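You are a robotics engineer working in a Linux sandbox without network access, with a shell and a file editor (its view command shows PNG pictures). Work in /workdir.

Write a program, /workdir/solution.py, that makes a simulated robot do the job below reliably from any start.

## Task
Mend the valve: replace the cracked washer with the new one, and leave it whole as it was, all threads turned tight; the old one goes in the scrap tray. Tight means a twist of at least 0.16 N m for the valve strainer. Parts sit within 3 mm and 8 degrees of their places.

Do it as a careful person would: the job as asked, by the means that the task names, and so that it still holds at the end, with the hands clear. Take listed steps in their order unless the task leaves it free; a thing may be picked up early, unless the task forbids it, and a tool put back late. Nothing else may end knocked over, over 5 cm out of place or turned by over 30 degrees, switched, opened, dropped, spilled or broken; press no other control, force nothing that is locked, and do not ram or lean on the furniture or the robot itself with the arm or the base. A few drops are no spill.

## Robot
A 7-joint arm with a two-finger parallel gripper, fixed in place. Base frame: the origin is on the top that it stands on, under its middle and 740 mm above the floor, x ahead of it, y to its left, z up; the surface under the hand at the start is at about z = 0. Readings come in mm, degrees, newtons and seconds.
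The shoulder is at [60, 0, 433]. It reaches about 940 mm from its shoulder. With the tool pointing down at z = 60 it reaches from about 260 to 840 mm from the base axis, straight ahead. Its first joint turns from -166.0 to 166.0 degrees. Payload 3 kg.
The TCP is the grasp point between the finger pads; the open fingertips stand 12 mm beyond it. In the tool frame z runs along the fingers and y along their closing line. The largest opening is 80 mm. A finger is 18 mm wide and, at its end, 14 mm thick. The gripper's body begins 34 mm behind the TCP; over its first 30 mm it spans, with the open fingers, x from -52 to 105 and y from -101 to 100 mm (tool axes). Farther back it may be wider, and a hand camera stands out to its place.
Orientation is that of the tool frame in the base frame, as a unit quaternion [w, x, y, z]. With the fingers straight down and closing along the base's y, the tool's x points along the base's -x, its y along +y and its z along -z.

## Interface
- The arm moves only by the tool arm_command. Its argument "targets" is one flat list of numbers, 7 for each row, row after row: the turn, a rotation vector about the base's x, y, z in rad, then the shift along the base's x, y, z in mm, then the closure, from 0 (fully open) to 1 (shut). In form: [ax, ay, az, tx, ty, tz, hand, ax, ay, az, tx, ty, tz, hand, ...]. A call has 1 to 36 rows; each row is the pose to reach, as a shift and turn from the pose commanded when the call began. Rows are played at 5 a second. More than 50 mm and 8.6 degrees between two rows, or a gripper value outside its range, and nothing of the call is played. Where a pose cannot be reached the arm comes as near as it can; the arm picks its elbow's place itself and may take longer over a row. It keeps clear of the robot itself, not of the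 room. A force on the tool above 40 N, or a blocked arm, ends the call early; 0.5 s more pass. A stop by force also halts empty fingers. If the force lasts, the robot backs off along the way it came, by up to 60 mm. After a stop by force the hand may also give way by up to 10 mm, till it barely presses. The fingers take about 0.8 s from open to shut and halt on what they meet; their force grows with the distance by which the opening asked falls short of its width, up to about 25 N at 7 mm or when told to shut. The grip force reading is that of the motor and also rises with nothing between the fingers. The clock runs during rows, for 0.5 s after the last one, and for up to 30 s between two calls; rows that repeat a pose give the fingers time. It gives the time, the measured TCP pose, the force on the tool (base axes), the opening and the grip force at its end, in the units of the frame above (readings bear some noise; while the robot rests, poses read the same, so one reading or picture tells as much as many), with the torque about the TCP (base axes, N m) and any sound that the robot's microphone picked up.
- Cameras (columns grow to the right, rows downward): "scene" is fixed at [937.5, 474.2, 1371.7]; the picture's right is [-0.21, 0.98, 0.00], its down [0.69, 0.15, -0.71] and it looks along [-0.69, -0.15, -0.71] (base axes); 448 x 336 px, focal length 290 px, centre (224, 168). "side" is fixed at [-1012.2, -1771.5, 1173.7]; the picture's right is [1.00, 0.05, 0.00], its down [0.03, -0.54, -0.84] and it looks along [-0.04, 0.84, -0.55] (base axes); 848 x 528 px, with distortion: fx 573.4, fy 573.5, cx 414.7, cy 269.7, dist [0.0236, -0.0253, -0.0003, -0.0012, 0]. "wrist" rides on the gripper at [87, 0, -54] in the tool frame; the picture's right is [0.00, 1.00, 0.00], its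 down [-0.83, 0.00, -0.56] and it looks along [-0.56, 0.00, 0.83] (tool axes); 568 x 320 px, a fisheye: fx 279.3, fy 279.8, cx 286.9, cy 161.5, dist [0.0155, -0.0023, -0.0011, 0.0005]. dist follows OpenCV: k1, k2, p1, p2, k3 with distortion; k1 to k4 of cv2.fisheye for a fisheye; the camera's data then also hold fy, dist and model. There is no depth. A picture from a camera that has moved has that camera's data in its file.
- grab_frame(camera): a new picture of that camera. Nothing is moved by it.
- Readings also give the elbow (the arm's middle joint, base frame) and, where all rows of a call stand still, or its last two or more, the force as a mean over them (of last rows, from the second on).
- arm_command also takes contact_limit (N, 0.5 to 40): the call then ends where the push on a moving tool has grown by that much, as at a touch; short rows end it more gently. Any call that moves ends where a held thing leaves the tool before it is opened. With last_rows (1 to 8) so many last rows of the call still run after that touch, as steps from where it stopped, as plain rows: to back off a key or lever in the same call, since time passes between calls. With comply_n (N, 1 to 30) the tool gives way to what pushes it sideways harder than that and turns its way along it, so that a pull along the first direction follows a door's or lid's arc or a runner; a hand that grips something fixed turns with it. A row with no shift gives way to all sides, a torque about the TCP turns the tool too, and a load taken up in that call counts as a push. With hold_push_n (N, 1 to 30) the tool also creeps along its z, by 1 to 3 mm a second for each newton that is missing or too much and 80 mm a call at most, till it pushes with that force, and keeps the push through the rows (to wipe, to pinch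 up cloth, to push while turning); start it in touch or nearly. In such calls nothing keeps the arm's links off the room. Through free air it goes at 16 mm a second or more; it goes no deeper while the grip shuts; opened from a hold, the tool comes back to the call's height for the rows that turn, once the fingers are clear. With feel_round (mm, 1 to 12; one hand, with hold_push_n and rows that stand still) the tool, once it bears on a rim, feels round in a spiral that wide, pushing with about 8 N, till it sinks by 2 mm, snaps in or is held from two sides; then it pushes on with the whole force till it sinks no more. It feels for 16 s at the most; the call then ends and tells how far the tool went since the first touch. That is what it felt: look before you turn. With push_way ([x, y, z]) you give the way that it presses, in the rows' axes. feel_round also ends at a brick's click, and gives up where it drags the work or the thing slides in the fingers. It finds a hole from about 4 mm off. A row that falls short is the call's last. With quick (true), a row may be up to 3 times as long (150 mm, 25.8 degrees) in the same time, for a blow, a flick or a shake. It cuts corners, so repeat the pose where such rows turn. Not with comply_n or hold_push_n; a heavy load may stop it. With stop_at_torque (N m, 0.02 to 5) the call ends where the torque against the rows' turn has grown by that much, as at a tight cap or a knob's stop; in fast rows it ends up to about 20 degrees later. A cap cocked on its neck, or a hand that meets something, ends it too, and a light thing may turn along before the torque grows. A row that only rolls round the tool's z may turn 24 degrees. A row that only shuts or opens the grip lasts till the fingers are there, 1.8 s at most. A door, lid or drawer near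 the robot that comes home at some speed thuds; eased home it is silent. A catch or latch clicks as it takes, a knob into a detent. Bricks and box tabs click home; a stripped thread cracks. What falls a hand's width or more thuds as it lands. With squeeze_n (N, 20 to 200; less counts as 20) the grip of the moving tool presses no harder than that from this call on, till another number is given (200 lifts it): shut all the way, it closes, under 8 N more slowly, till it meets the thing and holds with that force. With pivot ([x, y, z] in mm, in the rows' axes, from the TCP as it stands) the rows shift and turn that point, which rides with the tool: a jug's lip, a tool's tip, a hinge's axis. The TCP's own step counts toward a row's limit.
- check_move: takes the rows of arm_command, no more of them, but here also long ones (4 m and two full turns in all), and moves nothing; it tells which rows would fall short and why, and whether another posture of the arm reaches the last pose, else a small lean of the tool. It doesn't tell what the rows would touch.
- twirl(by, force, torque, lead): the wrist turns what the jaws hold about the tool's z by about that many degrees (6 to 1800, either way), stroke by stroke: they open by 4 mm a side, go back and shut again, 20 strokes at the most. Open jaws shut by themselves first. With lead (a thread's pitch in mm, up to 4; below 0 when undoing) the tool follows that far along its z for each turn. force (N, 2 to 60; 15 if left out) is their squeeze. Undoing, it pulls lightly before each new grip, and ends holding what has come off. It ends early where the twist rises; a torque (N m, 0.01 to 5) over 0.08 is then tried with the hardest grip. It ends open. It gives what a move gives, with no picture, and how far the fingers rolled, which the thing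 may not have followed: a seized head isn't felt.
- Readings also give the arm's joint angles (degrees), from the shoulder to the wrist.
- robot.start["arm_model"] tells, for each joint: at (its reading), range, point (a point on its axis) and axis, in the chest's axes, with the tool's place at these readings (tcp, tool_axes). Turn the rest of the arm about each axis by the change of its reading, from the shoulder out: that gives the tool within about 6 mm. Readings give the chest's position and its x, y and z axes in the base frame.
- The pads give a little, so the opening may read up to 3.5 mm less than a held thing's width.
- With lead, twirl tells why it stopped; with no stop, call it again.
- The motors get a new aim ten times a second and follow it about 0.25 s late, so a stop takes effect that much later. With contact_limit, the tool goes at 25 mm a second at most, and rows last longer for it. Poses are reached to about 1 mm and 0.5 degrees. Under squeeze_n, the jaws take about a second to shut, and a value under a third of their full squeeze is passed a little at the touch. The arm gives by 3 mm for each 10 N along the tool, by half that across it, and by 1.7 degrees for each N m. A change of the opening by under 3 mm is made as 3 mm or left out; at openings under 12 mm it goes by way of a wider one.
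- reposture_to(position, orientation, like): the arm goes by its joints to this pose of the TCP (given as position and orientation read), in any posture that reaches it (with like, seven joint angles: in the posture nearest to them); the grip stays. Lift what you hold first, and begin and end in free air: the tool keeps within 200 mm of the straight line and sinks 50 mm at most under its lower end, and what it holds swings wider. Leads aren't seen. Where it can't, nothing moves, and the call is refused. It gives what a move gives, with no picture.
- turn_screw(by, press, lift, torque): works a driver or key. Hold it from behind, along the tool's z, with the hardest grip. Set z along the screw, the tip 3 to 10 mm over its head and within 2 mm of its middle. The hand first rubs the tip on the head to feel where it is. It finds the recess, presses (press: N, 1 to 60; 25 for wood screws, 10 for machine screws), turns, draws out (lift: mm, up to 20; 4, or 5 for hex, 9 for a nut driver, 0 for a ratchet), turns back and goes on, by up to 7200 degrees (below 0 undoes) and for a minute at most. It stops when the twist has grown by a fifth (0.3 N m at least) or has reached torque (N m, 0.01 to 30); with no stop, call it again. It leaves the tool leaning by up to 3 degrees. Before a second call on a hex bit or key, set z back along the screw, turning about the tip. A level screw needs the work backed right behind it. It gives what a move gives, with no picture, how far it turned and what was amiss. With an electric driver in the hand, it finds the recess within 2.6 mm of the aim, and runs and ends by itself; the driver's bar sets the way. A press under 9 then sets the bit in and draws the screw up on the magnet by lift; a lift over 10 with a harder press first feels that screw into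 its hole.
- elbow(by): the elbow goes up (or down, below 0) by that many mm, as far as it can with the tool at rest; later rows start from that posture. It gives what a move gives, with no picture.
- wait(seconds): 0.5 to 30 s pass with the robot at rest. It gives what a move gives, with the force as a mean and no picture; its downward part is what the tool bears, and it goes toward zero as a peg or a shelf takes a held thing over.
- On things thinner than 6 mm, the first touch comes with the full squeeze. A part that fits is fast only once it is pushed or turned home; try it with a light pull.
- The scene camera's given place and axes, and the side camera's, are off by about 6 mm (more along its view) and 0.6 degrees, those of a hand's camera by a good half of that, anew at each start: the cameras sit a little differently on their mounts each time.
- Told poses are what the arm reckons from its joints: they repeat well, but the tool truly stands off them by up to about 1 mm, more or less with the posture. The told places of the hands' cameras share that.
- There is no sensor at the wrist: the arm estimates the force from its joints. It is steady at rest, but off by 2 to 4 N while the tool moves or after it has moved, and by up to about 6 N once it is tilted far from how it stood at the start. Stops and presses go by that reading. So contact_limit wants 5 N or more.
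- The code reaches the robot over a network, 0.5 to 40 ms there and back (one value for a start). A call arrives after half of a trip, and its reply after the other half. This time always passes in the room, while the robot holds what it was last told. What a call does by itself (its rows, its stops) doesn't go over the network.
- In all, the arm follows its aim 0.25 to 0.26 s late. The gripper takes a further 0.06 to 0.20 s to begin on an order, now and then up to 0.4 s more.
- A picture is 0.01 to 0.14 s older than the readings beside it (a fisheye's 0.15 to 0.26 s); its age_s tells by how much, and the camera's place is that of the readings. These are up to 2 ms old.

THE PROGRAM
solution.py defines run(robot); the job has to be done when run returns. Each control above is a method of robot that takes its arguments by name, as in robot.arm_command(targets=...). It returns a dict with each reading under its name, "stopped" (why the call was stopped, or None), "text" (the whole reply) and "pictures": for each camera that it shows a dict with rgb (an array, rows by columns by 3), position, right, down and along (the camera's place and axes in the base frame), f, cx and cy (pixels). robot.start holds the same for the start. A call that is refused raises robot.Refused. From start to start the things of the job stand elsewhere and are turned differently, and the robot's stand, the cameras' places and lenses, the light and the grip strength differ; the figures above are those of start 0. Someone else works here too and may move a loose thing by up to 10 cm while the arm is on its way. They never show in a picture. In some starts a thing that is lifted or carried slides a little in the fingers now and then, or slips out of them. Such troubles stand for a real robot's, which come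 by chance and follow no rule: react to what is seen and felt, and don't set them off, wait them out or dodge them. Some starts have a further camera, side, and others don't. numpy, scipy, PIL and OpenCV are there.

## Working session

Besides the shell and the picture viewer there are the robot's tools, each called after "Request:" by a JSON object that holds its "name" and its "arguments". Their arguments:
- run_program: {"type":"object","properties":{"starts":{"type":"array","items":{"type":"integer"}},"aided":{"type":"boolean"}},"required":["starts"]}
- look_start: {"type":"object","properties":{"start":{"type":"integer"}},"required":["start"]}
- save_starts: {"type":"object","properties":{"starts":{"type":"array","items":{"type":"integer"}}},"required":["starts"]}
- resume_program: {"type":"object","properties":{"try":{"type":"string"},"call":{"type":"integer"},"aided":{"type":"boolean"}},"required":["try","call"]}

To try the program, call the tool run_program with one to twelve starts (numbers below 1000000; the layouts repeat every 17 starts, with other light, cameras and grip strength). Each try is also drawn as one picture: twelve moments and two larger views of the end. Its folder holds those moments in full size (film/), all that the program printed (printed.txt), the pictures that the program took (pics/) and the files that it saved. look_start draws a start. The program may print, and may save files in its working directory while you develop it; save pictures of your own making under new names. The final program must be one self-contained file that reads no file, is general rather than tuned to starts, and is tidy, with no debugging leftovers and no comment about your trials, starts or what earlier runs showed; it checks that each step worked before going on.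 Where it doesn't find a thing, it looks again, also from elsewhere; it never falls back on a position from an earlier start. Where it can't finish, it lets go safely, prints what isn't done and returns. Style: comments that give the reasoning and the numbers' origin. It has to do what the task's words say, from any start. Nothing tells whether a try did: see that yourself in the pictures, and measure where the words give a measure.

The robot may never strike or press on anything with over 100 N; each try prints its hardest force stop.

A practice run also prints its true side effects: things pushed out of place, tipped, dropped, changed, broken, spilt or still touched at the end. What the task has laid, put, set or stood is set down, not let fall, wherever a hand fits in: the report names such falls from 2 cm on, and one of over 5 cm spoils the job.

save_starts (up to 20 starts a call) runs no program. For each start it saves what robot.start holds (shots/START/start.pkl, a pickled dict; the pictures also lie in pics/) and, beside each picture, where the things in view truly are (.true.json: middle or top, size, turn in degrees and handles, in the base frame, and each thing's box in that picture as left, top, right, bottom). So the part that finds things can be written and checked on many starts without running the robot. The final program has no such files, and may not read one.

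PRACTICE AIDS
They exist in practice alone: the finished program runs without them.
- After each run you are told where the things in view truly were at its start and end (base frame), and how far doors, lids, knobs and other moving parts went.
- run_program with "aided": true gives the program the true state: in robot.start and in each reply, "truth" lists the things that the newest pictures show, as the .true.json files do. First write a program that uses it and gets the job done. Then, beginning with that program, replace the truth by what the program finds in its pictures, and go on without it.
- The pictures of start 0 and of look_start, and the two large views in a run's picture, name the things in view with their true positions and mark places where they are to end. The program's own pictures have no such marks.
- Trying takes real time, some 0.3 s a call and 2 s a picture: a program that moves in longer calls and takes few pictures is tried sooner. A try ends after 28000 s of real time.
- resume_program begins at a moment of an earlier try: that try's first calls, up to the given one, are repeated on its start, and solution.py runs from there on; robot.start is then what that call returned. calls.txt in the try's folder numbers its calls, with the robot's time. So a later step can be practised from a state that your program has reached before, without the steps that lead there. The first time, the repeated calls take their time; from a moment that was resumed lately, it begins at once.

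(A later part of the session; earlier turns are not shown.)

```bash
cd /workdir && sed -n 1,420p src/d_job.py
```

```text
# ---------------------------------------------------------------------------------------------
# The job.

CLEAR = 140  # what travels above this height passes over the valve, the tallest thing of the job
HIGH = 420  # from here the hand may swing about: the leaflet, 265 mm high, is the tallest thing around
LEAD = 2  # the strainer's thread rises by this much a turn
LEANING = 20  # a tilt to start from for a part that leans on something


class CannotFinish(Exception):
    pass


@dataclass
class Option:
    """A pose that the hand might take."""
    cost: float
    tcp: np.ndarray
    attitude: tuple
    gap: float
    width: float = 0.0  # of the part between the fingers


def upright_angles(axis):
    """The pitch and roll that stand an axis, given in the tool frame, upright."""
    return np.degrees(np.arctan2(axis[0], -axis[2])), np.degrees(np.arcsin(np.clip(axis[1], -1, 1)))


def sight_blocked(points, target, tcp, turn):
    """Whether some of the points stand above the camera's line of sight to a target."""
    line = tcp + turn @ (87, 0, -54) - target
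    share = (points - target)[:, :2] @ line[:2] / (line[:2] @ line[:2])
    off = points - target - share[:, None] * line
    return ((share > 0) & (share < 1) & (np.hypot(off[:, 0], off[:, 1]) < 15) & (off[:, 2] > 0)).any()


class Job:
    def __init__(self, robot):
        self.hand = Hand(robot)
        self.old_washer = Thing("cracked washer", WASHER, "grey", 0.45, tilts=(0, 90), seat=75.6, hold=6.5, width=33, ledge=1.5)
        self.new_washer = Thing("new washer", WASHER, "red", 0.45, tilts=(0, 90), seat=75.6, hold=6.5, width=33, ledge=1.5)
        self.poppet = Thing("poppet", POPPET, "brass", 0.45, tilts=(0, 127, 180), seat=84.7, hold=12.5, width=17, ledge=5.6)
        self.spring = Thing("spring", SPRING, "grey", 0.36, tilts=(0, 90), seat=100.6, hold=18, width=13.5, ledge=6, play=2.2)
        self.strainer = Thing("strainer", STRAINER, "grey", 0.34, tilts=(0, 90, 180), seat=57.7, hold=55, width=52)
        self.stack = [self.old_washer, self.poppet, self.spring, self.strainer]
        self.parts = [*self.stack, self.new_washer]
        self.valve = Thing("valve", valve_shape(self.stack), "any", 0.48, floor=PLATE[2])
        self.dish = Thing("dish", Shape(box=(140, 130, 10)), "blue", 0.55, floor=4)
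        self.tray = Thing("scrap tray", Shape(box=(110, 110, 25)), "dark", 0.45, floor=4)
        self.stands = [self.valve, self.dish, self.tray]
        self.clutter = np.zeros((0, 3))  # points on other things, and where the table isn't bare
        self.table = np.zeros((0, 3))  # points where it is bare or bears the things of the job
        self.failed_grasps = []
        self.tight = False

    # What is where.

    def floor(self, points):
        """The height at which a part would rest at each of the points."""
        heights = np.zeros(len(points))
        for stand in self.stands:
            heights[stand.covers(points)] = stand.floor
        return heights

    def obstacles(self, *left_out):
        """Points on everything that the hand must not touch."""
        left_out = (*left_out, *self.stack, self.hand.part)
        clouds = [thing.shape.cloud(thing.pose) for thing in self.stands + self.parts if thing not in left_out]
        if self.valve not in left_out:
            clouds.append(BODY.cloud(self.valve.pose))
        return np.concatenate([self.clutter, *clouds])

    def obstacles_over(self, point, *left_out):
        """Those that matter to a hand at a point. On its axis, the valve is what it works on."""
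        if apart(point, self.valve.pose) < 8:
            left_out += (self.valve,)
        points = self.obstacles(*left_out)
        return points[points[:, 2] > max(point[2] - 1, 1)]

    def on_valve(self, part):
        return bool(apart(part.pose, self.valve.pose) < 8 and part.pose[2] > part.seat - 3)

    def restack(self, part, on_valve):
        self.stack = [other for other in self.stack if other is not part] + [part] * on_valve
        self.valve.shape = valve_shape(self.stack)

    def look_for(self, thing):
        view = self.hand.look()
        view.screens = [(part.shape, part.pose) for part in self.parts if part not in (thing, *self.stack)]
        return view

    def rough_poses(self, thing, view, tilt, centre, reach):
        cell = 12 * np.linalg.norm(view.eye - centre) / view.picture["f"]
        places, poses = at(centre, 0) + square_grid(reach, cell), []
        if thing in self.parts:
            places = places[(cdist(places, self.table).min(1) < 40) & (np.abs(apart(places, SHOULDER) - 480) < 300)]
            places = places[(cdist(view.project(places), view.busy) > 10).all(1)]
            places[:, 2] = self.floor(places)
            if apart(self.valve.pose, centre) < reach and tilt <= LEANING:
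                # It may be on its seat, or have stuck anywhere up the stem.
                column = self.valve.pose[:3] + np.arange(thing.seat, STEM_TOP)[:, None] * UP
                poses = [pose_at(column[0]), *candidates(view, thing.shape, tilt, column[3:], 2 + tilt, 1)]
        poses += candidates(view, thing.shape, tilt, places, cell, 2 + int(reach / 25))
        if thing in self.stands and thing.pose is not None:  # most likely it hasn't turned
            poses += [np.r_[pose[:3], thing.pose[3:]] for pose in poses[:1]]
        return poses

    def sightings(self, thing, views, centre, reach):
        """The poses within reach of a point at which the views show a thing, the best first."""
        found = []
        for tilt in thing.tilts + (LEANING,) * (thing in self.parts):
            if tilt == LEANING and any(score > thing.least_match + 0.12 for score, _ in found):
                break
            for pose in [pose for view in views for pose in self.rough_poses(thing, view, tilt, centre, reach)]:
                score, pose = settle(views, thing.shape, pose, tilt == LEANING)
                log_try(views, thing, pose, score, centre)  #dev
                if score > thing.least_match and thing.tint in ("any", *(tint(view, thing.shape, pose) for view in views)):
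                    found.append((score, pose))
        if thing is self.tray:  # the valve's plate is as dark and nearly as large
            found = [fit for fit in found if apart(fit[1], self.valve.pose) > 60]
        log_tries(found)  #dev
        return distinct(thing.shape, [pose for _, pose in sorted(found, key=lambda fit: -fit[0])], thing.shape.size, 3)

    def find(self, thing, views, centre, reach):
        """Notes the best such pose, and tells whether there is one."""
        poses = self.sightings(thing, views, centre, reach)
        if poses:
            thing.pose = poses[0]
        return bool(poses)

    def survey(self):
        """Finds the valve, calibrates the camera on it and maps what stands around it."""
        hand = self.hand
        hand.open(80)
        first = np.clip(azimuth(hand.aim), -75, 75)
        for turned in (0, -40, 40, -80, 80, -120, 120, -160, 160, -20, 20, -60, 60, 0):
            if abs(first + turned) > 115:
                continue
            try:
                hand.move_high(at(SHOULDER + 370 * heading(first + turned), HIGH + 30), (0, 12, 0))
                if self.find(self.valve, [hand.look()], at(SHOULDER + 480 * heading(first + turned), 0), 350):
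                    pairs = self.look_around()
                    self.calibrate_camera()
                    self.map_table(pairs)
                    return
            except Mishap as mishap:
                print(f"Looking again: {mishap}.")
        raise CannotFinish("the valve, its dish and the scrap tray weren't all found")

    def look_around(self):
        """Three pairs of views from high above the valve; the two of a pair are 44 mm apart."""
        hand, centre = self.hand, self.valve.pose[:3]
        views = []
        for twist, side in product((-70, 50, 170), (-90, 90)):
            hand.move(at(centre + 22 * heading(azimuth(centre) + twist + side), HIGH), (twist, 8, 0))
            views.append(hand.look())
        return list(zip(views[::2], views[1::2]))

    def calibrate_camera(self):
        """The camera is some 3 mm off its told place, far more than the parts' play on the stem."""
        hand, valve = self.hand, self.valve
        views, poses = [], []
        for twist, height in ((170, 320), (170, 200), (50, 200), (-70, 200), (30, 160)):
            hand.move(at(valve.pose, height), (twist, 0, 0))
            views.append(hand.look())
            if not self.find(valve, views[-1:], valve.pose[:3], 30):
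                raise Mishap("the valve isn't where it seemed to be")
            poses.append(valve.pose)
        error, valve.pose = calibrate(views, valve.shape, poses)
        scores = [match(view, valve.shape, valve.pose[None]).item() for view in views]
        log("calibrated", error[:3], np.degrees(error[3:]), valve.pose, np.array(scores))  #dev
        if min(scores) < valve.least_match:
            raise Mishap("the views of the valve don't agree")
        hand.mount_error = error

    def map_table(self, pairs):
        views, centre = sum(pairs, ()), self.valve.pose[:3]
        for view in views:
            view.mount(self.hand.mount_error)
        for stand in (self.dish, self.tray):
            # Pictures on the leaflet look alike, but don't keep their place from view to view.
            poses = np.array([pose for view in views[::2] for pose in self.sightings(stand, [view], centre, 330)])
            if not len(poses):
                raise Mishap(f"the {stand.name} doesn't show")
            stand.pose = poses[np.argmax(sum(match(view, stand.shape, poses, coarse=True) for view in views))]
        self.new_washer.pose = pose_at(at(self.dish.pose, self.dish.floor))
        # The table is bare where it has the hue that is commonest round the valve. Shadows change
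        # the hue little and take up to two thirds of the light.
        cells = centre + square_grid(420, 15)
        seen = np.array([view.shows(cells, view.project(cells)) for view in views])
        colours = np.log([sample(view.smooth, view.project(cells)) + 3 for view in views])
        colours -= np.median(colours[seen & (apart(cells, centre) < 250)], 0)
        bare = (seen & (np.ptp(colours, axis=-1) < 0.5) & (colours.mean(-1) > -1.1)).sum(0) > 0.5 * seen.sum(0)
        standing = np.concatenate([standing_points(*pair) for pair in pairs])
        for stand in self.stands:
            bare |= stand.covers(cells, 25)
            standing = standing[~stand.covers(standing, 25) | (standing[:, 2] > stand.shape.height + 20)]
        standing = standing[(cdist(standing, standing) < 20).sum(1) > 3]  # lone points are mistracked
        tops = standing[standing[:, 2] > 150] + 50 * UP  # the leaflet's blank margin gives no points
        self.table, self.clutter = cells[bare], np.r_[standing, tops, cells[~bare]]
        log_map(self)  #dev

    def locate(self, thing):
        """Ends with the hand over the thing and its pose fresh from a close picture."""
        last = thing.pose
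        if self.inspect(thing):
            return
        # What is dropped or moved mostly stays within 200 mm; after that comes the next ring.
        ring = [last[:3] + 200 * heading(angle) for angle in range(0, 360, 60)]
        tall = self.clutter[self.clutter[:, 2] > 100]
        ring = [centre for centre in ring if apart(self.table, centre).min() < 60 and (apart(tall, centre) > 90).all()]
        for centres, twists in (([last[:3]], (30, 170, -70)), (ring, (30,)), ([last[:3]], (110, -20)), (ring, (170,))):
            checked = []
            for centre, twist in product(centres, twists):
                with suppress(OutOfReach):
                    for pose in self.scan(thing, centre, twist):
                        if all(apart(pose, other) > thing.shape.size for other in checked):
                            thing.pose = pose
                            checked.append(pose)
                            if self.inspect(thing):
                                return
                thing.pose = last
        raise CannotFinish(f"the {thing.name} wasn't found")

    def scan(self, thing, centre, twist):
        """Where a thing seems to be, seen from well above a point."""
        stop = SHOULDER + np.clip(apart(centre, SHOULDER), 300, 680) * heading(azimuth(centre))
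        view = self.look_from([Option(0.02 * z, at(stop, z), (twist, 10, 0), 80) for z in (200, 260, 320, 400)], thing)
        # A stand that was moved has taken its parts along.
        for stand in [self.valve] * (thing in self.parts) + [self.dish] * (thing is self.new_washer):
            known = stand.pose
            if self.find(stand, [view], known[:3], 110) and apart(stand.pose, known) < 10:
                stand.pose = known  # from this far, less is the picture's error
        view.busy = view.project(self.clutter[self.clutter[:, 2] > 0])  # the leaflet has pictures of the parts
        return self.sightings(thing, [view], at(centre, 0), 200)

    def look_from(self, options, thing):
        best = self.choose(options, self.obstacles())
        self.travel(best.tcp, best.attitude)
        return self.look_for(thing)

    def viewpoints(self, thing, anew):
        """Places for a close look, 45 mm or more above a thing; anew: from another side."""
        hand, middle = self.hand, thing.middle
        points = self.obstacles_over(middle, thing)
        lowest = middle[2] + thing.shape.size / 2 + 45
        if thing in (*self.stands, self.strainer) or apart(middle, self.valve.pose) < 8:
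            lowest = self.travel_height()
        for twist, back, rise in product(TWISTS, (0, 40), (0, 45, 95, 160, 240)):
            if not anew or abs((twist - hand.attitude[0]) % 180 - 90) <= 40:
                tcp = at(middle - back * heading(azimuth(middle) + twist), lowest + rise)
                blocked = sight_blocked(points, middle, tcp, orientation(tcp, (twist, 0, 0)))
                yield Option(0.02 * abs(twist - 30) + 0.05 * (back + rise) + 8 * blocked, tcp, (twist, 0, 0), hand.gap)

    def inspect(self, thing):
        """Looks closely at where a thing is thought to be; tells whether it is there.

        One picture does for a thing that stands where it was put. Any other pose may be a shadow,
        a mirror image or still rolling, so two pictures from different sides have to agree on it.
        """
        valve, views = self.valve, []
        if thing in self.stands:
            return self.find(thing, [self.look_from(self.viewpoints(thing, False), thing)], thing.pose[:3], 25)
        if thing in self.stack:
            thing.pose = pose_at(valve.pose[:3] + thing.seat * UP)
        for _ in range(4):
            expected = thing.middle
            views.append(self.look_from(self.viewpoints(thing, bool(views)), thing))
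            for stand in self.stands:
                if stand.covers(expected[None])[0]:
                    self.find(stand, views[-1:], stand.pose[:3], 12)
            if not self.find(thing, views[-2:], expected, 20 + thing.shape.size / 2):
                return False
            as_put = thing.placed and tilt_of(thing.pose) < 5 and np.linalg.norm(thing.middle - expected) < 4
            if as_put or len(views) > 1 and np.linalg.norm(thing.middle - expected) < 20:
                self.restack(thing, self.on_valve(thing))
                return True
        return False

    # Moving the hand.

    def travel_height(self):
        hand = self.hand
        return CLEAR + max(20, np.linalg.norm(hand.part.shape.cloud(hand.grasp), axis=1).max() if hand.part else 0)

    def headroom(self, path, points):
        """By how much the poses have to be raised for the hand to clear the points."""
        for rise in range(0, 300, 20):
            if all(crowding(points, tcp + rise * UP, turn, self.hand.gap) < 6 for tcp, turn in path):
                break
        return rise

    def route(self, tcp, attitude):
        """The legs to a pose: directly if it is close by, else over all that is on the way."""
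        hand = self.hand
        if apart(tcp, hand.aim) < 10 and np.abs(np.subtract(attitude, hand.attitude)).max() < 12:
            return [(tcp, attitude)]
        z = max(self.travel_height(), hand.aim[2], tcp[2])
        level = arc(polar(at(hand.aim, z), hand.attitude), polar(at(tcp, z), attitude), 40, 15)
        z += self.headroom(level, self.obstacles())
        up, across = (at(hand.aim, z), hand.attitude), (at(tcp, z), attitude)
        return [up] * bool(z > hand.aim[2] + 5) + [across] * bool(z > tcp[2] + 5) + [(tcp, attitude)]

    def travel(self, tcp, attitude):
        for leg in self.route(tcp, attitude):
            self.hand.move(*leg)

    def choose(self, options, points):
        """The cheapest option that the arm reaches, with its crowding by the points counted in."""
        queue = [(option.cost, index, False, option) for index, option in enumerate(options)]
        heapify(queue)
        out_of_reach = set()
        while queue:
            cost, index, complete, option = heappop(queue)
            if option.attitude in out_of_reach:
                continue
            if not complete:
                cost += crowding(points, option.tcp, orientation(option.tcp, option.attitude), option.gap)
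                heappush(queue, (cost, index, True, option))
            elif self.hand.reaches(self.route(option.tcp, option.attitude)):
                log("plan", float(cost), float(option.cost), option.tcp, np.array(option.attitude), float(option.gap), len(out_of_reach))  #dev
                return option
            else:
                out_of_reach.add(option.attitude)
        raise OutOfReach("the arm doesn't reach there")

    # Moving things.

    def grasps(self, part):
        """The ways to take a part from where it is.

        A lying part is best taken with the hand leaning, so that leaning the other way stands it
        up. Where there is no room for that, it can be taken by its ends and brought into the open.
        """
        foot, axis, height, tilt = part.pose[:3], frames(part.pose)[:, 2], part.shape.height, tilt_of(part.pose)
        cloud = part.shape.cloud(part.pose)
        ledge = max(cloud[:, 2].min() + 1.5, foot[2] + part.ledge if tilt < 45 else 0)
        if part in self.stack:
            cloud = np.r_[cloud, [self.valve.pose[:3] + STEM_TOP * UP]]
        hold, width = (height - part.hold, 2 * part.shape.cylinders[0][0]) if tilt > 110 else (part.hold, part.width)
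        ways = [(foot + hold * axis, axis, width)]
        if 45 < tilt < 110:
            ways.append((part.middle, None, height + 1))
            if 180 not in part.tilts:
                ways.append((foot + (height - hold) * axis, -axis, width))
        failed = [attitude for middle, attitude in self.failed_grasps if np.linalg.norm(middle - part.middle) < 6]
        for twist, pitch in product(TWISTS, (0, -10, -20, -27, 10, 20, 30, 40, 50)):
            turn = orientation(part.middle, (twist, pitch, 0))
            sag = 9 * abs(turn[2, 0]) + (width / 2 + 19) * abs(turn[2, 1])  # of a fingertip's lowest corner
            repeats = sum(abs(twist - before[0]) < 25 and abs(pitch - before[1]) < 15 for before in failed)
            for contact, up, across in ways:
                standing, skew = upright_angles((axis if up is None else up) @ turn)
                skew = 90 - abs(skew) if up is None else abs(skew)
                if skew > 45:
                    continue
                slanted = (across + 18 * np.sin(np.radians(skew))) / np.cos(np.radians(skew))
                span = min(slanted, max(across, 2 * np.abs((cloud - contact) @ turn[:, 1]).max()))
                # Near the table the hand can lean from -20 to 45 degrees.
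                cost = 50 if up is None else 0.6 * abs(standing - np.clip(standing, -20, 45))
                cost += 0.04 * skew ** 2 + 0.3 * abs(pitch) + 0.02 * abs(twist - 30) + 10 * repeats
                for aside, shallow, room in product((0, -5, 5), (0, 3, 5.5), (10, 5)):
                    # The fingertips go as deep as the ledge and the palm, 34 mm back, let them.
                    tcp = contact - aside * turn[:, 0]
                    short = max(0, 12 + (tcp[2] - ledge - sag) / turn[2, 2], ((tcp - cloud) @ turn[:, 2]).max() - 32)
                    short += shallow
                    if short < 13.6:
                        extra = 0.6 * abs(aside) + shallow + 2.5 * max(0, short - 9) + 0.6 * (10 - room)
                        yield Option(cost + extra, tcp - short * turn[:, 2], (twist, pitch, 0), min(span + room, 80), across)

    def pick(self, part):
        """Takes up a part that has just been located."""
        hand = self.hand
        points = self.obstacles_over(at(part.middle, part.shape.cloud(part.pose)[:, 2].min() + 2), part)
        grasp = self.choose(self.grasps(part), points)
        above = grasp.tcp + 30 * UP
        above += self.headroom([(above, orientation(above, grasp.attitude))], points) * UP
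        hand.open(grasp.gap)
        self.travel(at(above, max(above[2], part.shape.cloud(part.pose)[:, 2].max() + 22)), grasp.attitude)
        self.failed_grasps.append((part.middle, grasp.attitude))
        if not hand.feel_to(grasp.tcp[2], step=4, force=8) and hand.aim[2] > grasp.tcp[2] + 2:
            raise Mishap(f"the way down to the {part.name} is blocked")
        if part is self.strainer and part in self.stack:
            self.unscrew()
        else:
            hand.grip(part, grasp.width)
        self.failed_grasps.pop()
        self.restack(part, False)
        # The valve weighs 22 N: a part that jams on the stem must not lift it.
        lift = max(CLEAR - part.pose[2], 20) if apart(part.middle, self.valve.pose) < 30 else 20
        if not hand.feel_to(hand.aim[2] + lift, step=5, force=10):
            hand.open(grasp.gap)
            raise Mishap(f"the {part.name} is stuck")

    def carrying(self, point, attitude):
        """The TCP that rests the held part on a point."""
        hand = self.hand
        turn = orientation(point, attitude)
        tilt = np.degrees(np.arccos(np.clip((turn @ frames(hand.grasp))[2, 2], -1, 1)))
        return point + (hand.part.shape.depth(tilt) if tilt > 3 else 0) * UP - turn @ hand.grasp[:3]

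    def standing_attitude(self, point):
        """The attitude that stands the held part on a point, as upright as there is room for."""
        hand = self.hand
        axis = frames(hand.grasp)[:, 2]
        pitch, roll = upright_angles(axis) if abs(axis[1]) < 0.5 else (0, 0)
        pitch, roll = np.clip(pitch, -45, 75), np.clip(roll, -8, 8) if abs(pitch) < 20 else 0
        liked = hand.attitude[0] if apart(point, hand.aim) < 60 else 30
        options = []
        for attitude in product(TWISTS, np.linspace(pitch, 0, 1 + int(abs(pitch) / 4)), [roll]):
            tilt = np.degrees(np.arccos(np.clip(orientation(point, attitude)[2] @ axis, -1, 1)))
            cost = 0.6 * tilt + 0.02 * abs(attitude[0] - liked)
            options.append(Option(cost, self.carrying(point, attitude), attitude, hand.gap + 12))
        return self.choose(options, self.obstacles_over(point + 3 * UP)).attitude

    def free_spot(self, part):
        """A place on the bare table near the valve where the hand can work on every thing."""
        spots = self.table[(np.abs(apart(self.table, SHOULDER) - 480) < 160) & (self.floor(self.table) == 0)]
        points = self.obstacles()
```

```bash
cd /workdir && sed -n '421,$p' src/d_job.py; cat src/z_dev.py; cat build.py; cat drop.py; cat sl.sh sd.sh sm.sh
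```

```text
        distances = cdist(spots[:, :2], points[:, :2])
        # The gripper's body reaches out 110 mm, from 45 mm over the table on.
        tall = (points[:, 2] > 40) | ((part.shape.height > 40) & (points[:, 2] > 5))
        cramped = np.maximum(np.where(tall, 125, 60) - distances, 0).max(1)
        # Where the bare table ends may be its edge, over which a part that slips could roll.
        exposed = np.maximum(130 - distances[:, points[:, 2] == 0], 0).max(1, initial=0)
        return spots[np.argmin(8 * cramped + exposed + apart(spots, self.valve.pose))]

    def let_go(self):
        hand = self.hand
        hand.part.placed = True
        hand.open(min(hand.width + 12, 80))

    def set_down(self, spot):
        hand, part = self.hand, self.hand.part
        attitude = self.standing_attitude(spot)
        self.travel(self.carrying(spot + 28 * UP, attitude), attitude)
        hand.look()
        attitude = self.standing_attitude(spot)
        self.travel(self.carrying(spot + 15 * UP, attitude), attitude)
        z = self.carrying(spot, attitude)[2] - 0.5
        if not hand.feel_to(z) and hand.aim[2] > z + 10:
            self.clutter = np.r_[self.clutter, [spot]]
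            raise Mishap(f"something lies where the {part.name} was to stand")
        self.let_go()
        hand.move(hand.aim + 35 * UP, step=15)

    def park(self, part):
        self.set_down(self.free_spot(part))

    def scrap(self, part):
        self.locate(self.tray)
        self.set_down(at(self.tray.pose, self.tray.floor))

    def held_well(self, part):
        """Whether the grasp is fit for threading. Only the spring has play enough for a leaning hand."""
        pitch, roll = upright_angles(frames(self.hand.grasp)[:, 2])
        overlap = 12 - part.shape.cloud(self.hand.grasp)[:, 2].min()
        return overlap > 3 and abs(roll) < 8 and (-48 < pitch < 80 if part is self.spring else abs(pitch) < 15)

    def fit(self, part):
        """Threads the held part over the stem and leaves it on its seat, else parks it for a new grip."""
        hand = self.hand
        # After two tries by sight it feels around. The pictures are least sure along their view.
        for ahead, aside in ((0, 0), (0, 0), (1, 0), (-1, 0), (0, 1), (0, -1), (2, 0), (-2, 0)):
            if not self.held_well(part):
                break
            self.locate(self.valve)
            if not self.held_well(part):
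                break
            attitude = self.standing_attitude(self.valve.pose[:3] + part.seat * UP)
            forward = heading(azimuth(self.valve.pose) + attitude[0])
            axis = self.valve.pose[:3] + part.play * (ahead * forward + aside * np.cross(UP, forward))
            touch = self.carrying(axis + STEM_TOP * UP, attitude)
            seated = touch[2] - STEM_TOP + part.seat
            self.travel(touch + 7 * UP, attitude)
            if part is self.strainer:
                # Its thread takes it 6 mm over its seat; off centre it stands on the neck, 12 mm over.
                hand.feel_to(seated + 5)
                threaded = hand.aim[2] < seated + 8.5
            else:
                threaded = hand.feel_to(touch[2] - 6, step=1.5, force=5)
                if threaded:
                    # With the TCP 34 mm under the stem's top the palm would meet it.
                    hand.feel_to(max(seated + 0.3, axis[2] + STEM_TOP - 32.5), force=8)
            if threaded:
                self.let_go()
                self.restack(part, True)
                if part is self.strainer:
                    self.screw()
                hand.move(at(hand.aim, self.travel_height()), step=15)
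                return
            log("MISS", part.name, loud=True)  #dev
            hand.feel_to(touch[2] + 8, step=5, force=10)
        self.park(part)

    def unscrew(self):
        """Turns the strainer back, stroke by stroke, till a light pull lifts it."""
        hand, strainer, axis = self.hand, self.strainer, self.hand.aim
        binds, self.tight = not strainer.placed, False
        for _ in range(12):
            hand.move(at(axis, hand.aim[2]), (-50, 0, 0))
            hand.grip(strainer, strainer.width)
            # One that fell onto the neck is wedged and would drag the valve round; a pull frees it.
            if binds and self.lifts_off():
                return
            binds = not hand.try_move(hand.aim + LEAD * 210 / 360 * UP, (160, 0, 0), stop_at_torque=0.35)
            if strainer.pose[2] > strainer.seat + 5 and self.lifts_off():
                return
            hand.open(strainer.width + 14)
        raise Mishap("the strainer doesn't come off")

    def lifts_off(self):
        """A pull that is too light to lift the valve; tells whether the strainer came along."""
        start = self.hand.aim
        free = self.hand.try_move(start + 12 * UP, step=2, contact_limit=8)
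        if not free:
            self.hand.move(start)
        return free

    def screw(self):
        """Runs the strainer down its three turns of thread and tightens it."""
        hand, strainer = self.hand, self.strainer
        seated = self.valve.pose[:3] + (strainer.seat + strainer.hold) * UP
        # Long strokes stop short of the seat, since the loose valve would turn along at 0.5 N m.
        for _ in range(4):
            hand.move(at(seated, hand.aim[2]), (150, 0, 0))
            hand.grip(strainer, strainer.width)
            free = hand.try_move(hand.aim - LEAD * 220 / 360 * UP, (-70, 0, 0), stop_at_torque=0.35)
            self.let_go()
            if not free:
                break
        # 0.3 N m is the 0.16 asked for plus the reading's error. It is tight for sure once that
        # torque comes again without the fingers rolling any farther.
        for _ in range(6):
            hand.move(seated, (60, 0, 0))
            reply = hand.twirl(by=500, force=20, lead=LEAD, torque=0.3)
            if "torque asked" in reply["text"] and abs(reply["fingers rolled"]) < 30:
                self.tight = True
                return
        raise Mishap("the strainer doesn't come tight")

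    # The steps.

    def transfer(self, part, deliver, arrived):
        """Brings a part to its place, until a look at it shows that it has arrived."""
        for _ in range(14):
            log("=====", part.name, deliver.__name__)  #dev
            try:
                if not self.hand.part:
                    if self.hand.swivel > 75:
                        self.hand.move_high(at(SHOULDER + 550 * heading(azimuth(self.valve.pose)), HIGH), (30, 0, 0))
                    self.locate(part)
                    if arrived(part):
                        return
                    self.pick(part)
                deliver(part)
            except Mishap as mishap:
                print(f"Trying again: {mishap}.")
                log("MISHAP", mishap)  #dev
                self.back_off()
                if not self.hand.part and not part.placed:
                    self.note_fall(part)
        raise CannotFinish(f"the {part.name} didn't get to its place")

    def note_fall(self, part):
        """The first place to look for a part that slipped is straight below."""
        self.restack(part, False)
        below = at(part.middle, part.seat if self.on_valve(part) else self.floor(part.middle[None])[0])
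        part.pose = pose_at(below)

    def back_off(self):
        hand = self.hand
        # Fingers that are shut on the stem, or on a strainer still in its thread, would lift the valve.
        if hand.closure == 1 and hand.part in (None, *self.stack):
            hand.open(np.clip(hand.gap + 12, 30, 80))
        hand.try_move(at(hand.aim, max(hand.aim[2] + 10, self.travel_height())), tuple(hand.coordinates()[3:]), step=15)

    def parked(self, part):
        return part not in self.stack and not self.floor(part.middle[None])[0]

    def scrapped(self, part):
        # One that slipped into the tray is set down anew, unless the fingers can't get at it.
        tries = sum(np.linalg.norm(middle - part.middle) < 20 for middle, _ in self.failed_grasps)
        return self.tray.covers(part.middle[None], -8)[0] and (part.placed or tries >= 2)

    def seated(self, part):
        in_place = part in self.stack and abs(part.pose[2] - self.valve.pose[2] - part.seat) < 2 and tilt_of(part.pose) < 6
        return in_place and part.placed and (self.tight or part is not self.strainer)

    def steps(self):
        """In the leaflet's order: what each does, its part, how it is delivered and how checked."""
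        return [("take off the strainer", self.strainer, self.park, self.parked),
                ("take off the spring", self.spring, self.park, self.parked),
                ("take off the poppet", self.poppet, self.park, self.parked),
                ("scrap the cracked washer", self.old_washer, self.scrap, self.scrapped),
                ("fit the new washer", self.new_washer, self.fit, self.seated),
                ("refit the poppet", self.poppet, self.fit, self.seated),
                ("refit the spring", self.spring, self.fit, self.seated),
                ("screw the strainer tight", self.strainer, self.fit, self.seated)]

    def withdraw(self):
        """Sets down what the hand still holds, and takes the hand clear."""
        try:
            if self.hand.part:
                self.park(self.hand.part)
        except Mishap as mishap:
            print(f"While letting go: {mishap}.")
        self.back_off()
        self.hand.try_move(at(self.hand.aim, max(self.hand.aim[2], 300)))


def run(robot):
    job = Job(robot)
    steps = job.steps()
    try:
        job.survey()
        while steps:
            job.transfer(*steps[0][1:])
            del steps[0]
        print("The valve is mended.")
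    except (CannotFinish, Mishap, robot.Refused) as trouble:
        print(f"Stopped: {trouble}. Not done: {', '.join(step[0] for step in steps)}.")
        log("STOPPED", trouble)  #dev
    job.withdraw()


import pickle, time, os
np.set_printoptions(precision=2, suppress=True, linewidth=200)
_log = open('log.txt', 'a'); _n = [0]; _t = [0]
def log(*a, loud=False):
    print(*[round(float(x), 2) if isinstance(x, float) else x for x in a], file=_log, flush=True)
    if loud: print(_t[0], *a)
def log_reply(r):
    _t[0] = r['time']
    extra = [l[:170] for l in r['text'].split('\n') if l.split(':')[0] not in ('time','position','orientation','ft_force','torque','finger_gap','grip_force','joint angles','elbow','chest position','chest axes',"joints allow a turn about the tool's z of",'mean force','stops so far')]
    log('   t', r['time'], 'p', r['position'], 'F', r['ft_force'], 'Tz', r['torque'][2], 'gap', r['finger_gap'], 'j', np.round(r['joint angles']).astype(int), extra or '')
def log_view(v, drift):
    v.n = _n[0]; _n[0] += 1; log('LOOK', v.n, 'cpu', time.process_time(), 'drift', drift)
    pickle.dump((v.picture, v.tcp, v.turn, v.gap, v.eye, v.axes), open(f'view_{v.n:03d}.pkl', 'wb'))
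def log_fit(v, name, shape, pose, score, *more):
    log('FIT', v.n, name, float(score), pose[:3], 'tilt', float(np.degrees(np.arccos(min(1, frames(pose)[2, 2])))), *more)
    with open('fits.pkl', 'ab') as f: pickle.dump((v.n, name, shape.cylinders, shape.box, pose, score), f)
def log_map(job):
    pickle.dump((job.clutter, [s.pose for s in job.stands], job.hand.mount_error), open('map.pkl', 'wb'))
_tries = []
def log_try(views, thing, pose, score, centre):
    _tries.append((score, pose, views, thing, centre))
def log_tries(found):
    _tries.sort(key=lambda t: -t[0])
    best = max(found, key=lambda f: f[0])[1] if found else None
    for i, (score, pose, views, thing, centre) in enumerate(_tries):
        if i == 0 or pose is best:
            log_fit(views[-1], thing.name, thing.shape, pose, score, [tint(v, thing.shape, pose) for v in views], 'mid', thing.shape.middle(pose).round(1), 'OK' if pose is best else 'no')
    _tries.clear()
class _Spy:
    def __init__(s, r): s.r = r
    def __getattr__(s, k): return getattr(s.r, k)
    def grab_frame(s, **k):
        r = s.r.grab_frame(**k)
        if 'truth' in r:
            log('TRUTH', '; '.join(f"{t['name']} {t.get('centre')} {t.get('tilt')}" for t in r['truth'] if any(w in t['name'] for w in ('washer', 'spring', 'poppet', 'strainer'))))
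        return r
_run = run
def run(robot): _run(_Spy(robot))
import sys,glob,re
mode=sys.argv[1] if len(sys.argv)>1 else 'dev'
s=''.join(open(f).read() for f in sorted(glob.glob('/workdir/src/[a-d]_*.py')))
if mode=='final': s=''.join(l for l in s.splitlines(True) if not l.rstrip().endswith('#dev'))
else:
    s+=open('/workdir/src/z_dev.py').read()
    for f in sys.argv[2:]: s+=open(f).read()
open('/workdir/solution.py','w').write(s); compile(s,'solution.py','exec'); print(len(s.splitlines()),'lines')

# stress test of the recovery: the fingers lose the part at random moments
RATE = {'strainer': .015, 'spring': .025, 'poppet': .025, 'cracked washer': .02, 'new washer': .025}
_rng = np.random.default_rng(); _H = []; _budget = [0]
_hi = Hand.__init__
def _init(s, r): _hi(s, r); _H.append(s)
Hand.__init__ = _init
_tr = Job.transfer
def _transfer(s, *a): _budget[0] = 1; _H.append(s); return _tr(s, *a)
Job.transfer = _transfer
def _cmd(s, targets, **k):
    h = _H[0]; rows = np.array(targets).reshape(-1, 7)
    if h.part and h.part not in _H[-1].stack and _budget[0] and len(rows) > 1:
        hit = np.flatnonzero(_rng.random(len(rows)) < RATE[h.part.name] * (0.5 if k else 2.5))
        if len(hit):
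            _budget[0] -= 1
            i = hit[0]; rows = np.r_[rows, rows[-1:], rows[-1:]][:min(i + 3, 36)]; rows[i:, 6] = max(0, 1 - (h.width + 8) / 80)
            r = s.r.arm_command(targets=rows.ravel().tolist(), **k)
            log('FORCED DROP', h.part.name, h.aim + rows[i, 3:6], 'row', i, 'of', len(targets) // 7, 'valve off', float(apart(h.aim + rows[i, 3:6], _H[-1].valve.pose)))
            r = dict(r); r['stopped'] = r['text'] = 'forced'; r['finger_gap'] = h.width + 8
            return r
    return s.r.arm_command(targets=targets, **k)
_Spy.arm_command = _cmd
_print = print
def print(*a, **k):
    if k or not str(a[0]).startswith('Trying'): _print(*a, **k)
grep -E "^(FIT|=====|plan|MISS|MISHAP|STOP|calib|FORCED)" runs/$1/log.txt | cut -c1-150
# sd.sh RUN N LINES : log after the Nth forced drop
awk -v n=$2 '/^FORCED/{p++} p>=n' runs/$1/log.txt | grep -v "^open\|^LOOK" | sed -E 's/ j \[[^]]*\]//; s/ +/ /g; s/valve (strainer|spring|poppet)/\1/g; s/\.0([],])/\1/g' | cut -c1-170 | head -$3
# sm.sh RUN... : events only
for r in "$@"; do for d in runs/$r*; do echo "## $d"; grep -E "^(MISS|MISHAP|STOP|FORCED|plan [0-9]{2,})" $d/log.txt | sed -E 's/ +/ /g; s/ row.*valve off/ off/; s/(\.[0-9])[0-9]/\1/g' | grep -v "isn't in the fingers" | cut -c1-90; done; done
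```

```bash
cd /workdir && ls runs | tr '\n' ' '; echo; for d in runs/01[1-9]* runs/02*; do n=$(grep -c "^MISS" $d/log.txt 2>/dev/null); [ "$n" != "0" ] && echo $d $(grep "^MISS" $d/log.txt | sort | uniq -c | tr '\n' ';'); done
```

```text
002_start4 003_start4 004_start4 005_start4 006_start4 007_start0 007_start1 007_start2 007_start3 007_start5 007_start6 008_start4 009_start4 010_start0 010_start1 010_start2 010_start3 010_start4 010_start5 010_start6 010_start7 011_start0 012_start0 012_start1 013_start2 013_start3 013_start4 013_start5 014_start0 015_start2 015_start3 016_start6 016_start7 016_start8 016_start9 017_start9 018_start9 019_start10 019_start11 019_start12 019_start13 020_start11 020_start14 020_start15 020_start16 020_start6 021_start11 022_start11 023_start11 025_start11 026_start11 027_start11 
runs/013_start2 7 MISS new washer;
runs/013_start3 7 MISS new washer;
runs/014_start0
runs/020_start14 1 MISS new washer; 6 MISS spring;
runs/020_start16 6 MISS new washer;
```

```bash
cd /workdir && awk '/===== new washer/{p++} p>=1' runs/020_start16/log.txt | grep -v "^open\|^LOOK" | sed -E 's/ +/ /g; s/valve (strainer|spring|poppet)/\1/g; s/\.0([],])/\1/g' | cut -c1-200 | head -90; cat dv.py
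```

```text
===== new washer fit
plan 0.0 0.0 [298.12 255.29 70. ] [30 0 0] 44.5 0
move [633.14 242.23 160. ] [30 0 0] 
 t 284.5 p [633, 242.1, 160.7] F [1.1, 0.1, -2.4] Tz -0.08 gap 44.5 j [ 18 36 4 110 -5 34 -27] 
move [298.12 255.29 160. ] [30 0 0] 
 t 287.2 p [297.9, 255.5, 160.1] F [-0.2, -0.1, 0.4] Tz -0.08 gap 44.5 j [ 31 8 13 164 -13 9 -21] 
move [298.12 255.29 70. ] [30 0 0] 
 t 288.3 p [297.7, 255.3, 70.3] F [0.4, 0.7, 1.3] Tz 0.01 gap 44.5 j [ 47 30 -5 157 -24 -6 -12] 
 t 289.3 p [297.7, 255.2, 70.5] F [0.6, 0.8, 1.2] Tz 0.01 gap 44.5 j [ 47 29 -5 157 -24 -6 -12] 
TRUTH new washer [299, 258, 9] 0; poppet [406, 86, 8] 0; strainer [486, 192, 37] 0; cracked washer [633, 243, 9] 0
FIT 27 dish 0.88 [298.82 258.56 -2.02] tilt 0.0 ['blue'] mid [298.8 258.6 3. ] OK
FIT 27 new washer 0.91 [298.75 257.94 3.93] tilt 0.21 ['red'] mid [298.8 258. 8.4] OK
plan 0.0 0.0 [298.75 257.97 17.43] [30 0 0] 43.0 0
 t 291.6 p [297.7, 255.2, 70.5] F [0.6, 0.8, 1.2] Tz 0.01 gap 44.5 j [ 47 29 -5 157 -24 -6 -12] 
move [298.75 257.97 47.43] [30 0 0] 
 t 292.3 p [298.1, 258.1, 47.1] F [0.6, 0.2, 0.8] Tz 0.0 gap 44.5 j [ 49 35 -6 154 -23 -9 -11] 
move [298.75 257.97 17.43] [30 0 0] {'contact_limit': 8}
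 t 294.4 p [298.5, 258, 17.5] F [-0.5, 0.4, 0.6] Tz 0.04 gap 44.5 j [ 50 41 -7 151 -22 -13 -11] 
 t 295.7 p [298.6, 258.1, 17.5] F [-0.4, 0.6, 1] Tz 0.05 gap 28.9 j [ 50 41 -7 151 -22 -13 -11] 
move [298.75 257.97 37.43] [30 0 0] {'contact_limit': 10}
 t 297.2 p [299, 257.7, 37.7] F [0.6, -0.4, -1.1] Tz 0.04 gap 28.9 j [ 49 37 -7 153 -22 -10 -11] 
plan 0.0 0.0 [478.23 289.83 161.42] [30 0 0] 28.9 0
move [298.75 257.97 161.42] [30 0 0] 
 t 298.6 p [298.3, 257.7, 161.6] F [0.2, 0.3, -0.4] Tz -0.04 gap 28.9 j [ 30 8 14 163 -12 10 -22] 
move [478.23 289.83 161.42] [30 0 0] 
 t 300.3 p [478, 289.8, 161.1] F [-1.2, 0.2, 0.2] Tz 0.09 gap 28.9 j [ 24 23 9 135 -10 23 -23] 
 t 301.3 p [477.7, 289.9, 161.6] F [-0.5, 0.3, 0.1] Tz 0.08 gap 28.9 j [ 24 23 9 135 -10 23 -23] 
TRUTH new washer [478, 290, 153] 0; poppet [406, 86, 8] 0; spring [613, 109, 13] 0; strainer [486, 192, 37] 0; cracked washer [633, 243, 9] 0
FIT 28 held new washer 0.81 [477.61 289.39 148.32] tilt 0.06 [ 0.37 -0.1 -0.29] [0. 0.]
FIT 28 valve 0.72 [478.32 289.91 -0.23] tilt 0.0 ['grey'] mid [478.3 289.9 62. ] OK
plan 0.0 0.0 [478.43 290.42 88.65] [30. 0.25 -0.07] 40.9 0
move [478.43 290.42 144.55] [30. 0.25 -0.07] 
 t 302.7 p [478.3, 290.9, 144.6] F [-0.5, 0, 0.9] Tz 0.03 gap 28.9 j [ 25 26 8 134 -11 21 -22] 
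move [478.43 290.42 131.55] [30. 0.25 -0.07] {'contact_limit': 5}
 t 304.6 p [478.3, 290.6, 137.7] F [-0.8, 0.1, 1.6] Tz -0.07 gap 28.9 j [ 25 27 8 134 -11 20 -22] ["stopped in row 7: the force on the tool changed by as much as was asked; the commanded pose now lies
move [478.43 290.42 131.55] [30. 0.25 -0.07] {'contact_limit': 5}
 t 305.8 p [478.3, 290.5, 137.6] F [-0.8, 0.5, 1.2] Tz -0.06 gap 28.9 j [ 25 27 8 134 -11 20 -22] ["stopped in row 3: the force on the tool changed by as much as was asked; the commanded pose now lies
MISS new washer
move [478.43 290.42 145.55] [30. 0.25 -0.07] {'contact_limit': 10}
 t 306.7 p [478.6, 290.8, 146] F [-0.9, 1.1, -1.7] Tz -0.1 gap 28.9 j [ 25 26 8 134 -11 21 -22] 
plan 0.0 0.0 [478.32 289.91 161.59] [30 0 0] 28.9 0
move [478.32 289.91 161.59] [30 0 0] 
 t 307.5 p [478.2, 289.4, 161.3] F [0.5, 1, -1.6] Tz -0.07 gap 28.9 j [ 24 23 9 135 -10 23 -23] 
 t 308.5 p [478.3, 289.5, 161.1] F [0.5, 1, -1.5] Tz -0.07 gap 28.9 j [ 24 23 9 135 -10 23 -23] 
TRUTH new washer [478, 290, 152] 0; poppet [406, 86, 8] 0; spring [613, 109, 13] 0; strainer [486, 192, 37] 0; cracked washer [633, 243, 9] 0
FIT 29 held new washer 0.81 [478.41 289.04 148.07] tilt 0.18 [-0.13 -0.17 -0.26] [0. 0.]
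FIT 29 valve 0.7 [478.4 289.65 -0.2 ] tilt 0.0 ['grey'] mid [478.4 289.6 62.1] OK
plan 0.0 0.0 [478.29 290.06 88.43] [30. 0.06 -0.06] 40.9 0
move [478.29 290.06 144.33] [30. 0.06 -0.06] 
 t 309.6 p [478, 290.6, 144.3] F [0.4, -0.1, -0.4] Tz -0.07 gap 28.9 j [ 25 26 8 134 -11 21 -22] 
move [478.29 290.06 131.33] [30. 0.06 -0.06] {'contact_limit': 5}
 t 311.7 p [478.4, 290, 137.1] F [0, -0.1, 0.7] Tz -0.11 gap 28.9 j [ 25 27 8 134 -11 20 -22] ["stopped in row 8: the force on the tool changed by as much as was asked; the commanded pose now lies on 
move [478.29 290.06 131.33] [30. 0.06 -0.06] {'contact_limit': 5}
 t 312.8 p [478.4, 289.9, 137.1] F [0.1, -0.3, 1] Tz -0.15 gap 28.9 j [ 25 27 8 134 -11 20 -22] ["stopped in row 3: the force on the tool changed by as much as was asked; the commanded pose now lies o
MISS new washer
move [478.29 290.06 145.33] [30. 0.06 -0.06] {'contact_limit': 10}
 t 313.7 p [478.2, 290.1, 145.1] F [0.3, 0.3, -2] Tz -0.11 gap 28.9 j [ 25 26 9 134 -11 21 -22] 
plan 0.0 0.0 [478.4 289.65 161.36] [30 0 0] 28.9 0
move [478.4 289.65 161.36] [30 0 0] 
 t 314.5 p [478.3, 289.8, 161] F [-0.1, -0.2, -0.4] Tz -0.13 gap 28.9 j [ 24 23 9 135 -10 23 -23] 
 t 315.5 p [478.4, 289.9, 160.9] F [-0.3, -0.2, -0.6] Tz -0.13 gap 28.9 j [ 24 23 9 134 -10 23 -23] 
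TRUTH new washer [478, 290, 152] 0; poppet [406, 86, 8] 0; spring [613, 109, 13] 0; strainer [486, 192, 37] 0; cracked washer [633, 243, 9] 0
FIT 30 held new washer 0.82 [478.39 289.37 147.83] tilt 0.36 [0.12 0.09 0.04] [0. 0.]
FIT 30 valve 0.71 [478.42 289.63 -0.29] tilt 0.0 ['grey'] mid [478.4 289.6 62. ] OK
plan 0.0 0.0 [478.42 290.08 88.38] [30. -0.13 -0.03] 40.9 0
move [478.81 290.89 144.28] [30. -0.13 -0.03] 
 t 316.6 p [479.2, 291, 144.3] F [0.6, 0.6, 1] Tz 0.03 gap 28.9 j [ 25 26 8 134 -11 21 -22] 
move [478.81 290.89 131.28] [30. -0.13 -0.03] {'contact_limit': 5}
 t 318.5 p [478.7, 290.8, 137.8] F [-1.7, 0.1, 2.3] Tz 0.09 gap 28.9 j [ 25 27 8 134 -11 20 -22] ["stopped in row 7: the force on the tool changed by as much as was asked; the commanded pose now lies 
move [478.81 290.89 131.28] [30. -0.13 -0.03] {'contact_limit': 5}
 t 319.6 p [478.7, 290.7, 137.7] F [-0.9, 0, 1.6] Tz 0.11 gap 28.9 j [ 25 27 8 134 -11 20 -22] ["stopped in row 3: the force on the tool changed by as much as was asked; the commanded pose now lies on
MISS new washer
move [478.81 290.89 145.28] [30. -0.13 -0.03] {'contact_limit': 10}
 t 320.6 p [478.8, 291.4, 145.4] F [0.4, -0.5, -1.7] Tz 0.06 gap 28.9 j [ 25 26 9 134 -11 21 -22] 
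plan 0.0 0.0 [478.42 289.63 161.4 ] [30 0 0] 28.9 0
move [478.42 289.63 161.4 ] [30 0 0] 
 t 321.4 p [478.4, 289.5, 161.2] F [-0.6, 0.4, -1.7] Tz 0.0 gap 28.9 j [ 24 23 10 135 -10 23 -23] 
 t 322.4 p [478.4, 289.7, 161.1] F [-0.6, 0.4, -1.6] Tz -0.01 gap 28.9 j [ 24 23 10 134 -10 23 -23] 
TRUTH new washer [478, 290, 152] 0; poppet [406, 86, 8] 0; spring [613, 109, 13] 0; strainer [486, 192, 37] 0; cracked washer [633, 243, 9] 0
FIT 31 held new washer 0.82 [478.49 289.26 147.94] tilt 0.45 [-0.12 -0.05 0.09] [0. 0.]
FIT 31 valve 0.7 [478.47 289.67 -0.25] tilt 0.0 ['grey'] mid [478.5 289.7 62. ] OK
plan 0.0 0.0 [478.36 290.01 88.51] [30. -0.22 -0.02] 40.9 0
move [477.98 289.2 144.41] [30. -0.22 -0.02] 
 t 323.6 p [477.7, 290, 144.9] F [-0.1, 0.5, 0.9] Tz 0.01 gap 28.9 j [ 25 26 9 134 -11 21 -22] 
move [477.98 289.2 131.41] [30. -0.22 -0.02] {'contact_limit': 5}
FORCED DROP new washer [477.98 289.2 141.52] row 1 of 9 valve off 0.68
 t 324.9 p [478, 289, 138.5] F [0, 0.4, 1.5] Tz 0.03 gap 41 j [ 24 27 9 134 -11 20 -23] ['forced']
MISHAP the new washer isn't in the fingers
 t 326.0 p [477.9, 289, 138.4] F [0, 0.4, 1.6] Tz 0.03 gap 53.0 j [ 24 27 9 134 -11 20 -23] 
move [478. 289. 160.] [30.43 -0.12 0.19] 
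import pickle,glob,numpy as np,cv2,time,sys,os
for f in sorted(glob.glob('/workdir/src/[a-d]_*.py')): exec(compile(''.join(l if not l.rstrip().endswith('#dev') else '\n' for l in open(f)),f,'exec'))
np.set_printoptions(precision=2,suppress=True,linewidth=170)
def view(run,n):
    p,tcp,turn,gap,eye,axes=pickle.load(open(f'/workdir/runs/{run}/view_{n:03d}.pkl','rb')); v=View(p,tcp,turn,gap,np.zeros(6)); v.eye,v.axes=eye,axes; return v
def fits(run):
    f=open(f'/workdir/runs/{run}/fits.pkl','rb'); o=[]
    while True:
        try: o.append(pickle.load(f))
        except EOFError: return o
def draw(v,items,scale=3,crop=None,size=None,spacing=2,gamma=.7):
    im=(255*(v.rgb[:,:,::-1]/255)**gamma).astype(np.uint8); pts=[]
    for sh,po in items:
        _,px,_,seen=v.outline(sh,po[None],spacing); pts.append(px[0][seen[0]])
    if size:
        c=(pts[-1].min(0)+pts[-1].max(0))/2 if pts and len(pts[-1]) else np.array([284,190]); crop=(int(c[0]-size[0]/2),int(c[1]-size[1]/2),*size)
    pts=np.concatenate(pts) if pts else np.zeros((0,2))
    x,y,w,h=crop or (0,0,568,320)
    im=cv2.warpAffine(im,np.array([[scale,0,-x*scale],[0,scale,-y*scale]],float),(int(w*scale),int(h*scale)),flags=cv2.INTER_CUBIC)
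    for q in pts: cv2.circle(im,tuple(int(round(k*16)) for k in (q-(x,y))*scale),10,(0,255,0),-1,cv2.LINE_AA,4)
    return im
def grid(ims,cols,out='/workdir/v/m.png'):
    ims=list(ims)
    while len(ims)%cols: ims.append(ims[0]*0)
    cv2.imwrite(out,np.vstack([np.hstack(ims[k:k+cols]) for k in range(0,len(ims),cols)]))
def mapim(run):
    c,ps,e=pickle.load(open(f'/workdir/runs/{run}/map.pkl','rb')); im=np.full((450,450,3),255,np.uint8); o=ps[0][:2]
    px=lambda p:(int(225-(p[1]-o[1])/2),int(225-(p[0]-o[0])/2))
    for p in c[np.argsort(c[:,2])]: cv2.circle(im,px(p),2,(200,200,200) if p[2]<1 else (255-min(255,int(p[2])),0,min(255,int(p[2]))),-1)
    for p,r in zip(ps,(28,33,27)): cv2.circle(im,px(p),r,(0,160,0),1)
    cv2.circle(im,px((60,0)),170,(0,200,200),1); cv2.circle(im,px((60,0)),300,(0,200,200),1)
    for n,name,cy,box,pose,sc in fits(run):
        if name in('strainer','spring','poppet') and sc>.45: cv2.circle(im,px(pose),int(cy[0][0]/2),(0,0,0),1)
    cv2.putText(im,run,(3,14),0,.5,(0,0,0)); return cv2.rectangle(im,(0,0),(449,449),(0,0,0))
if __name__=='__main__':
    if sys.argv[1]=='map': grid([mapim(r) for r in sys.argv[2:]],min(4,len(sys.argv)-2))
    else:
        run=sys.argv[2]; F=fits(run); ims=[]
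        for n in map(int,sys.argv[3:]):
            its=[(Shape(cy,box),po) for k,name,cy,box,po,sc in F if k==n]
            im=draw(view(run,n),its,3,size=(130,150)) if sys.argv[1]=='z' else draw(view(run,n),its,1.3,spacing=4)
            ims.append(cv2.putText(im,str(n),(3,20),0,.7,(0,0,255),2))
        grid(ims,min(len(ims),4 if sys.argv[1]=='z' else 2))
```

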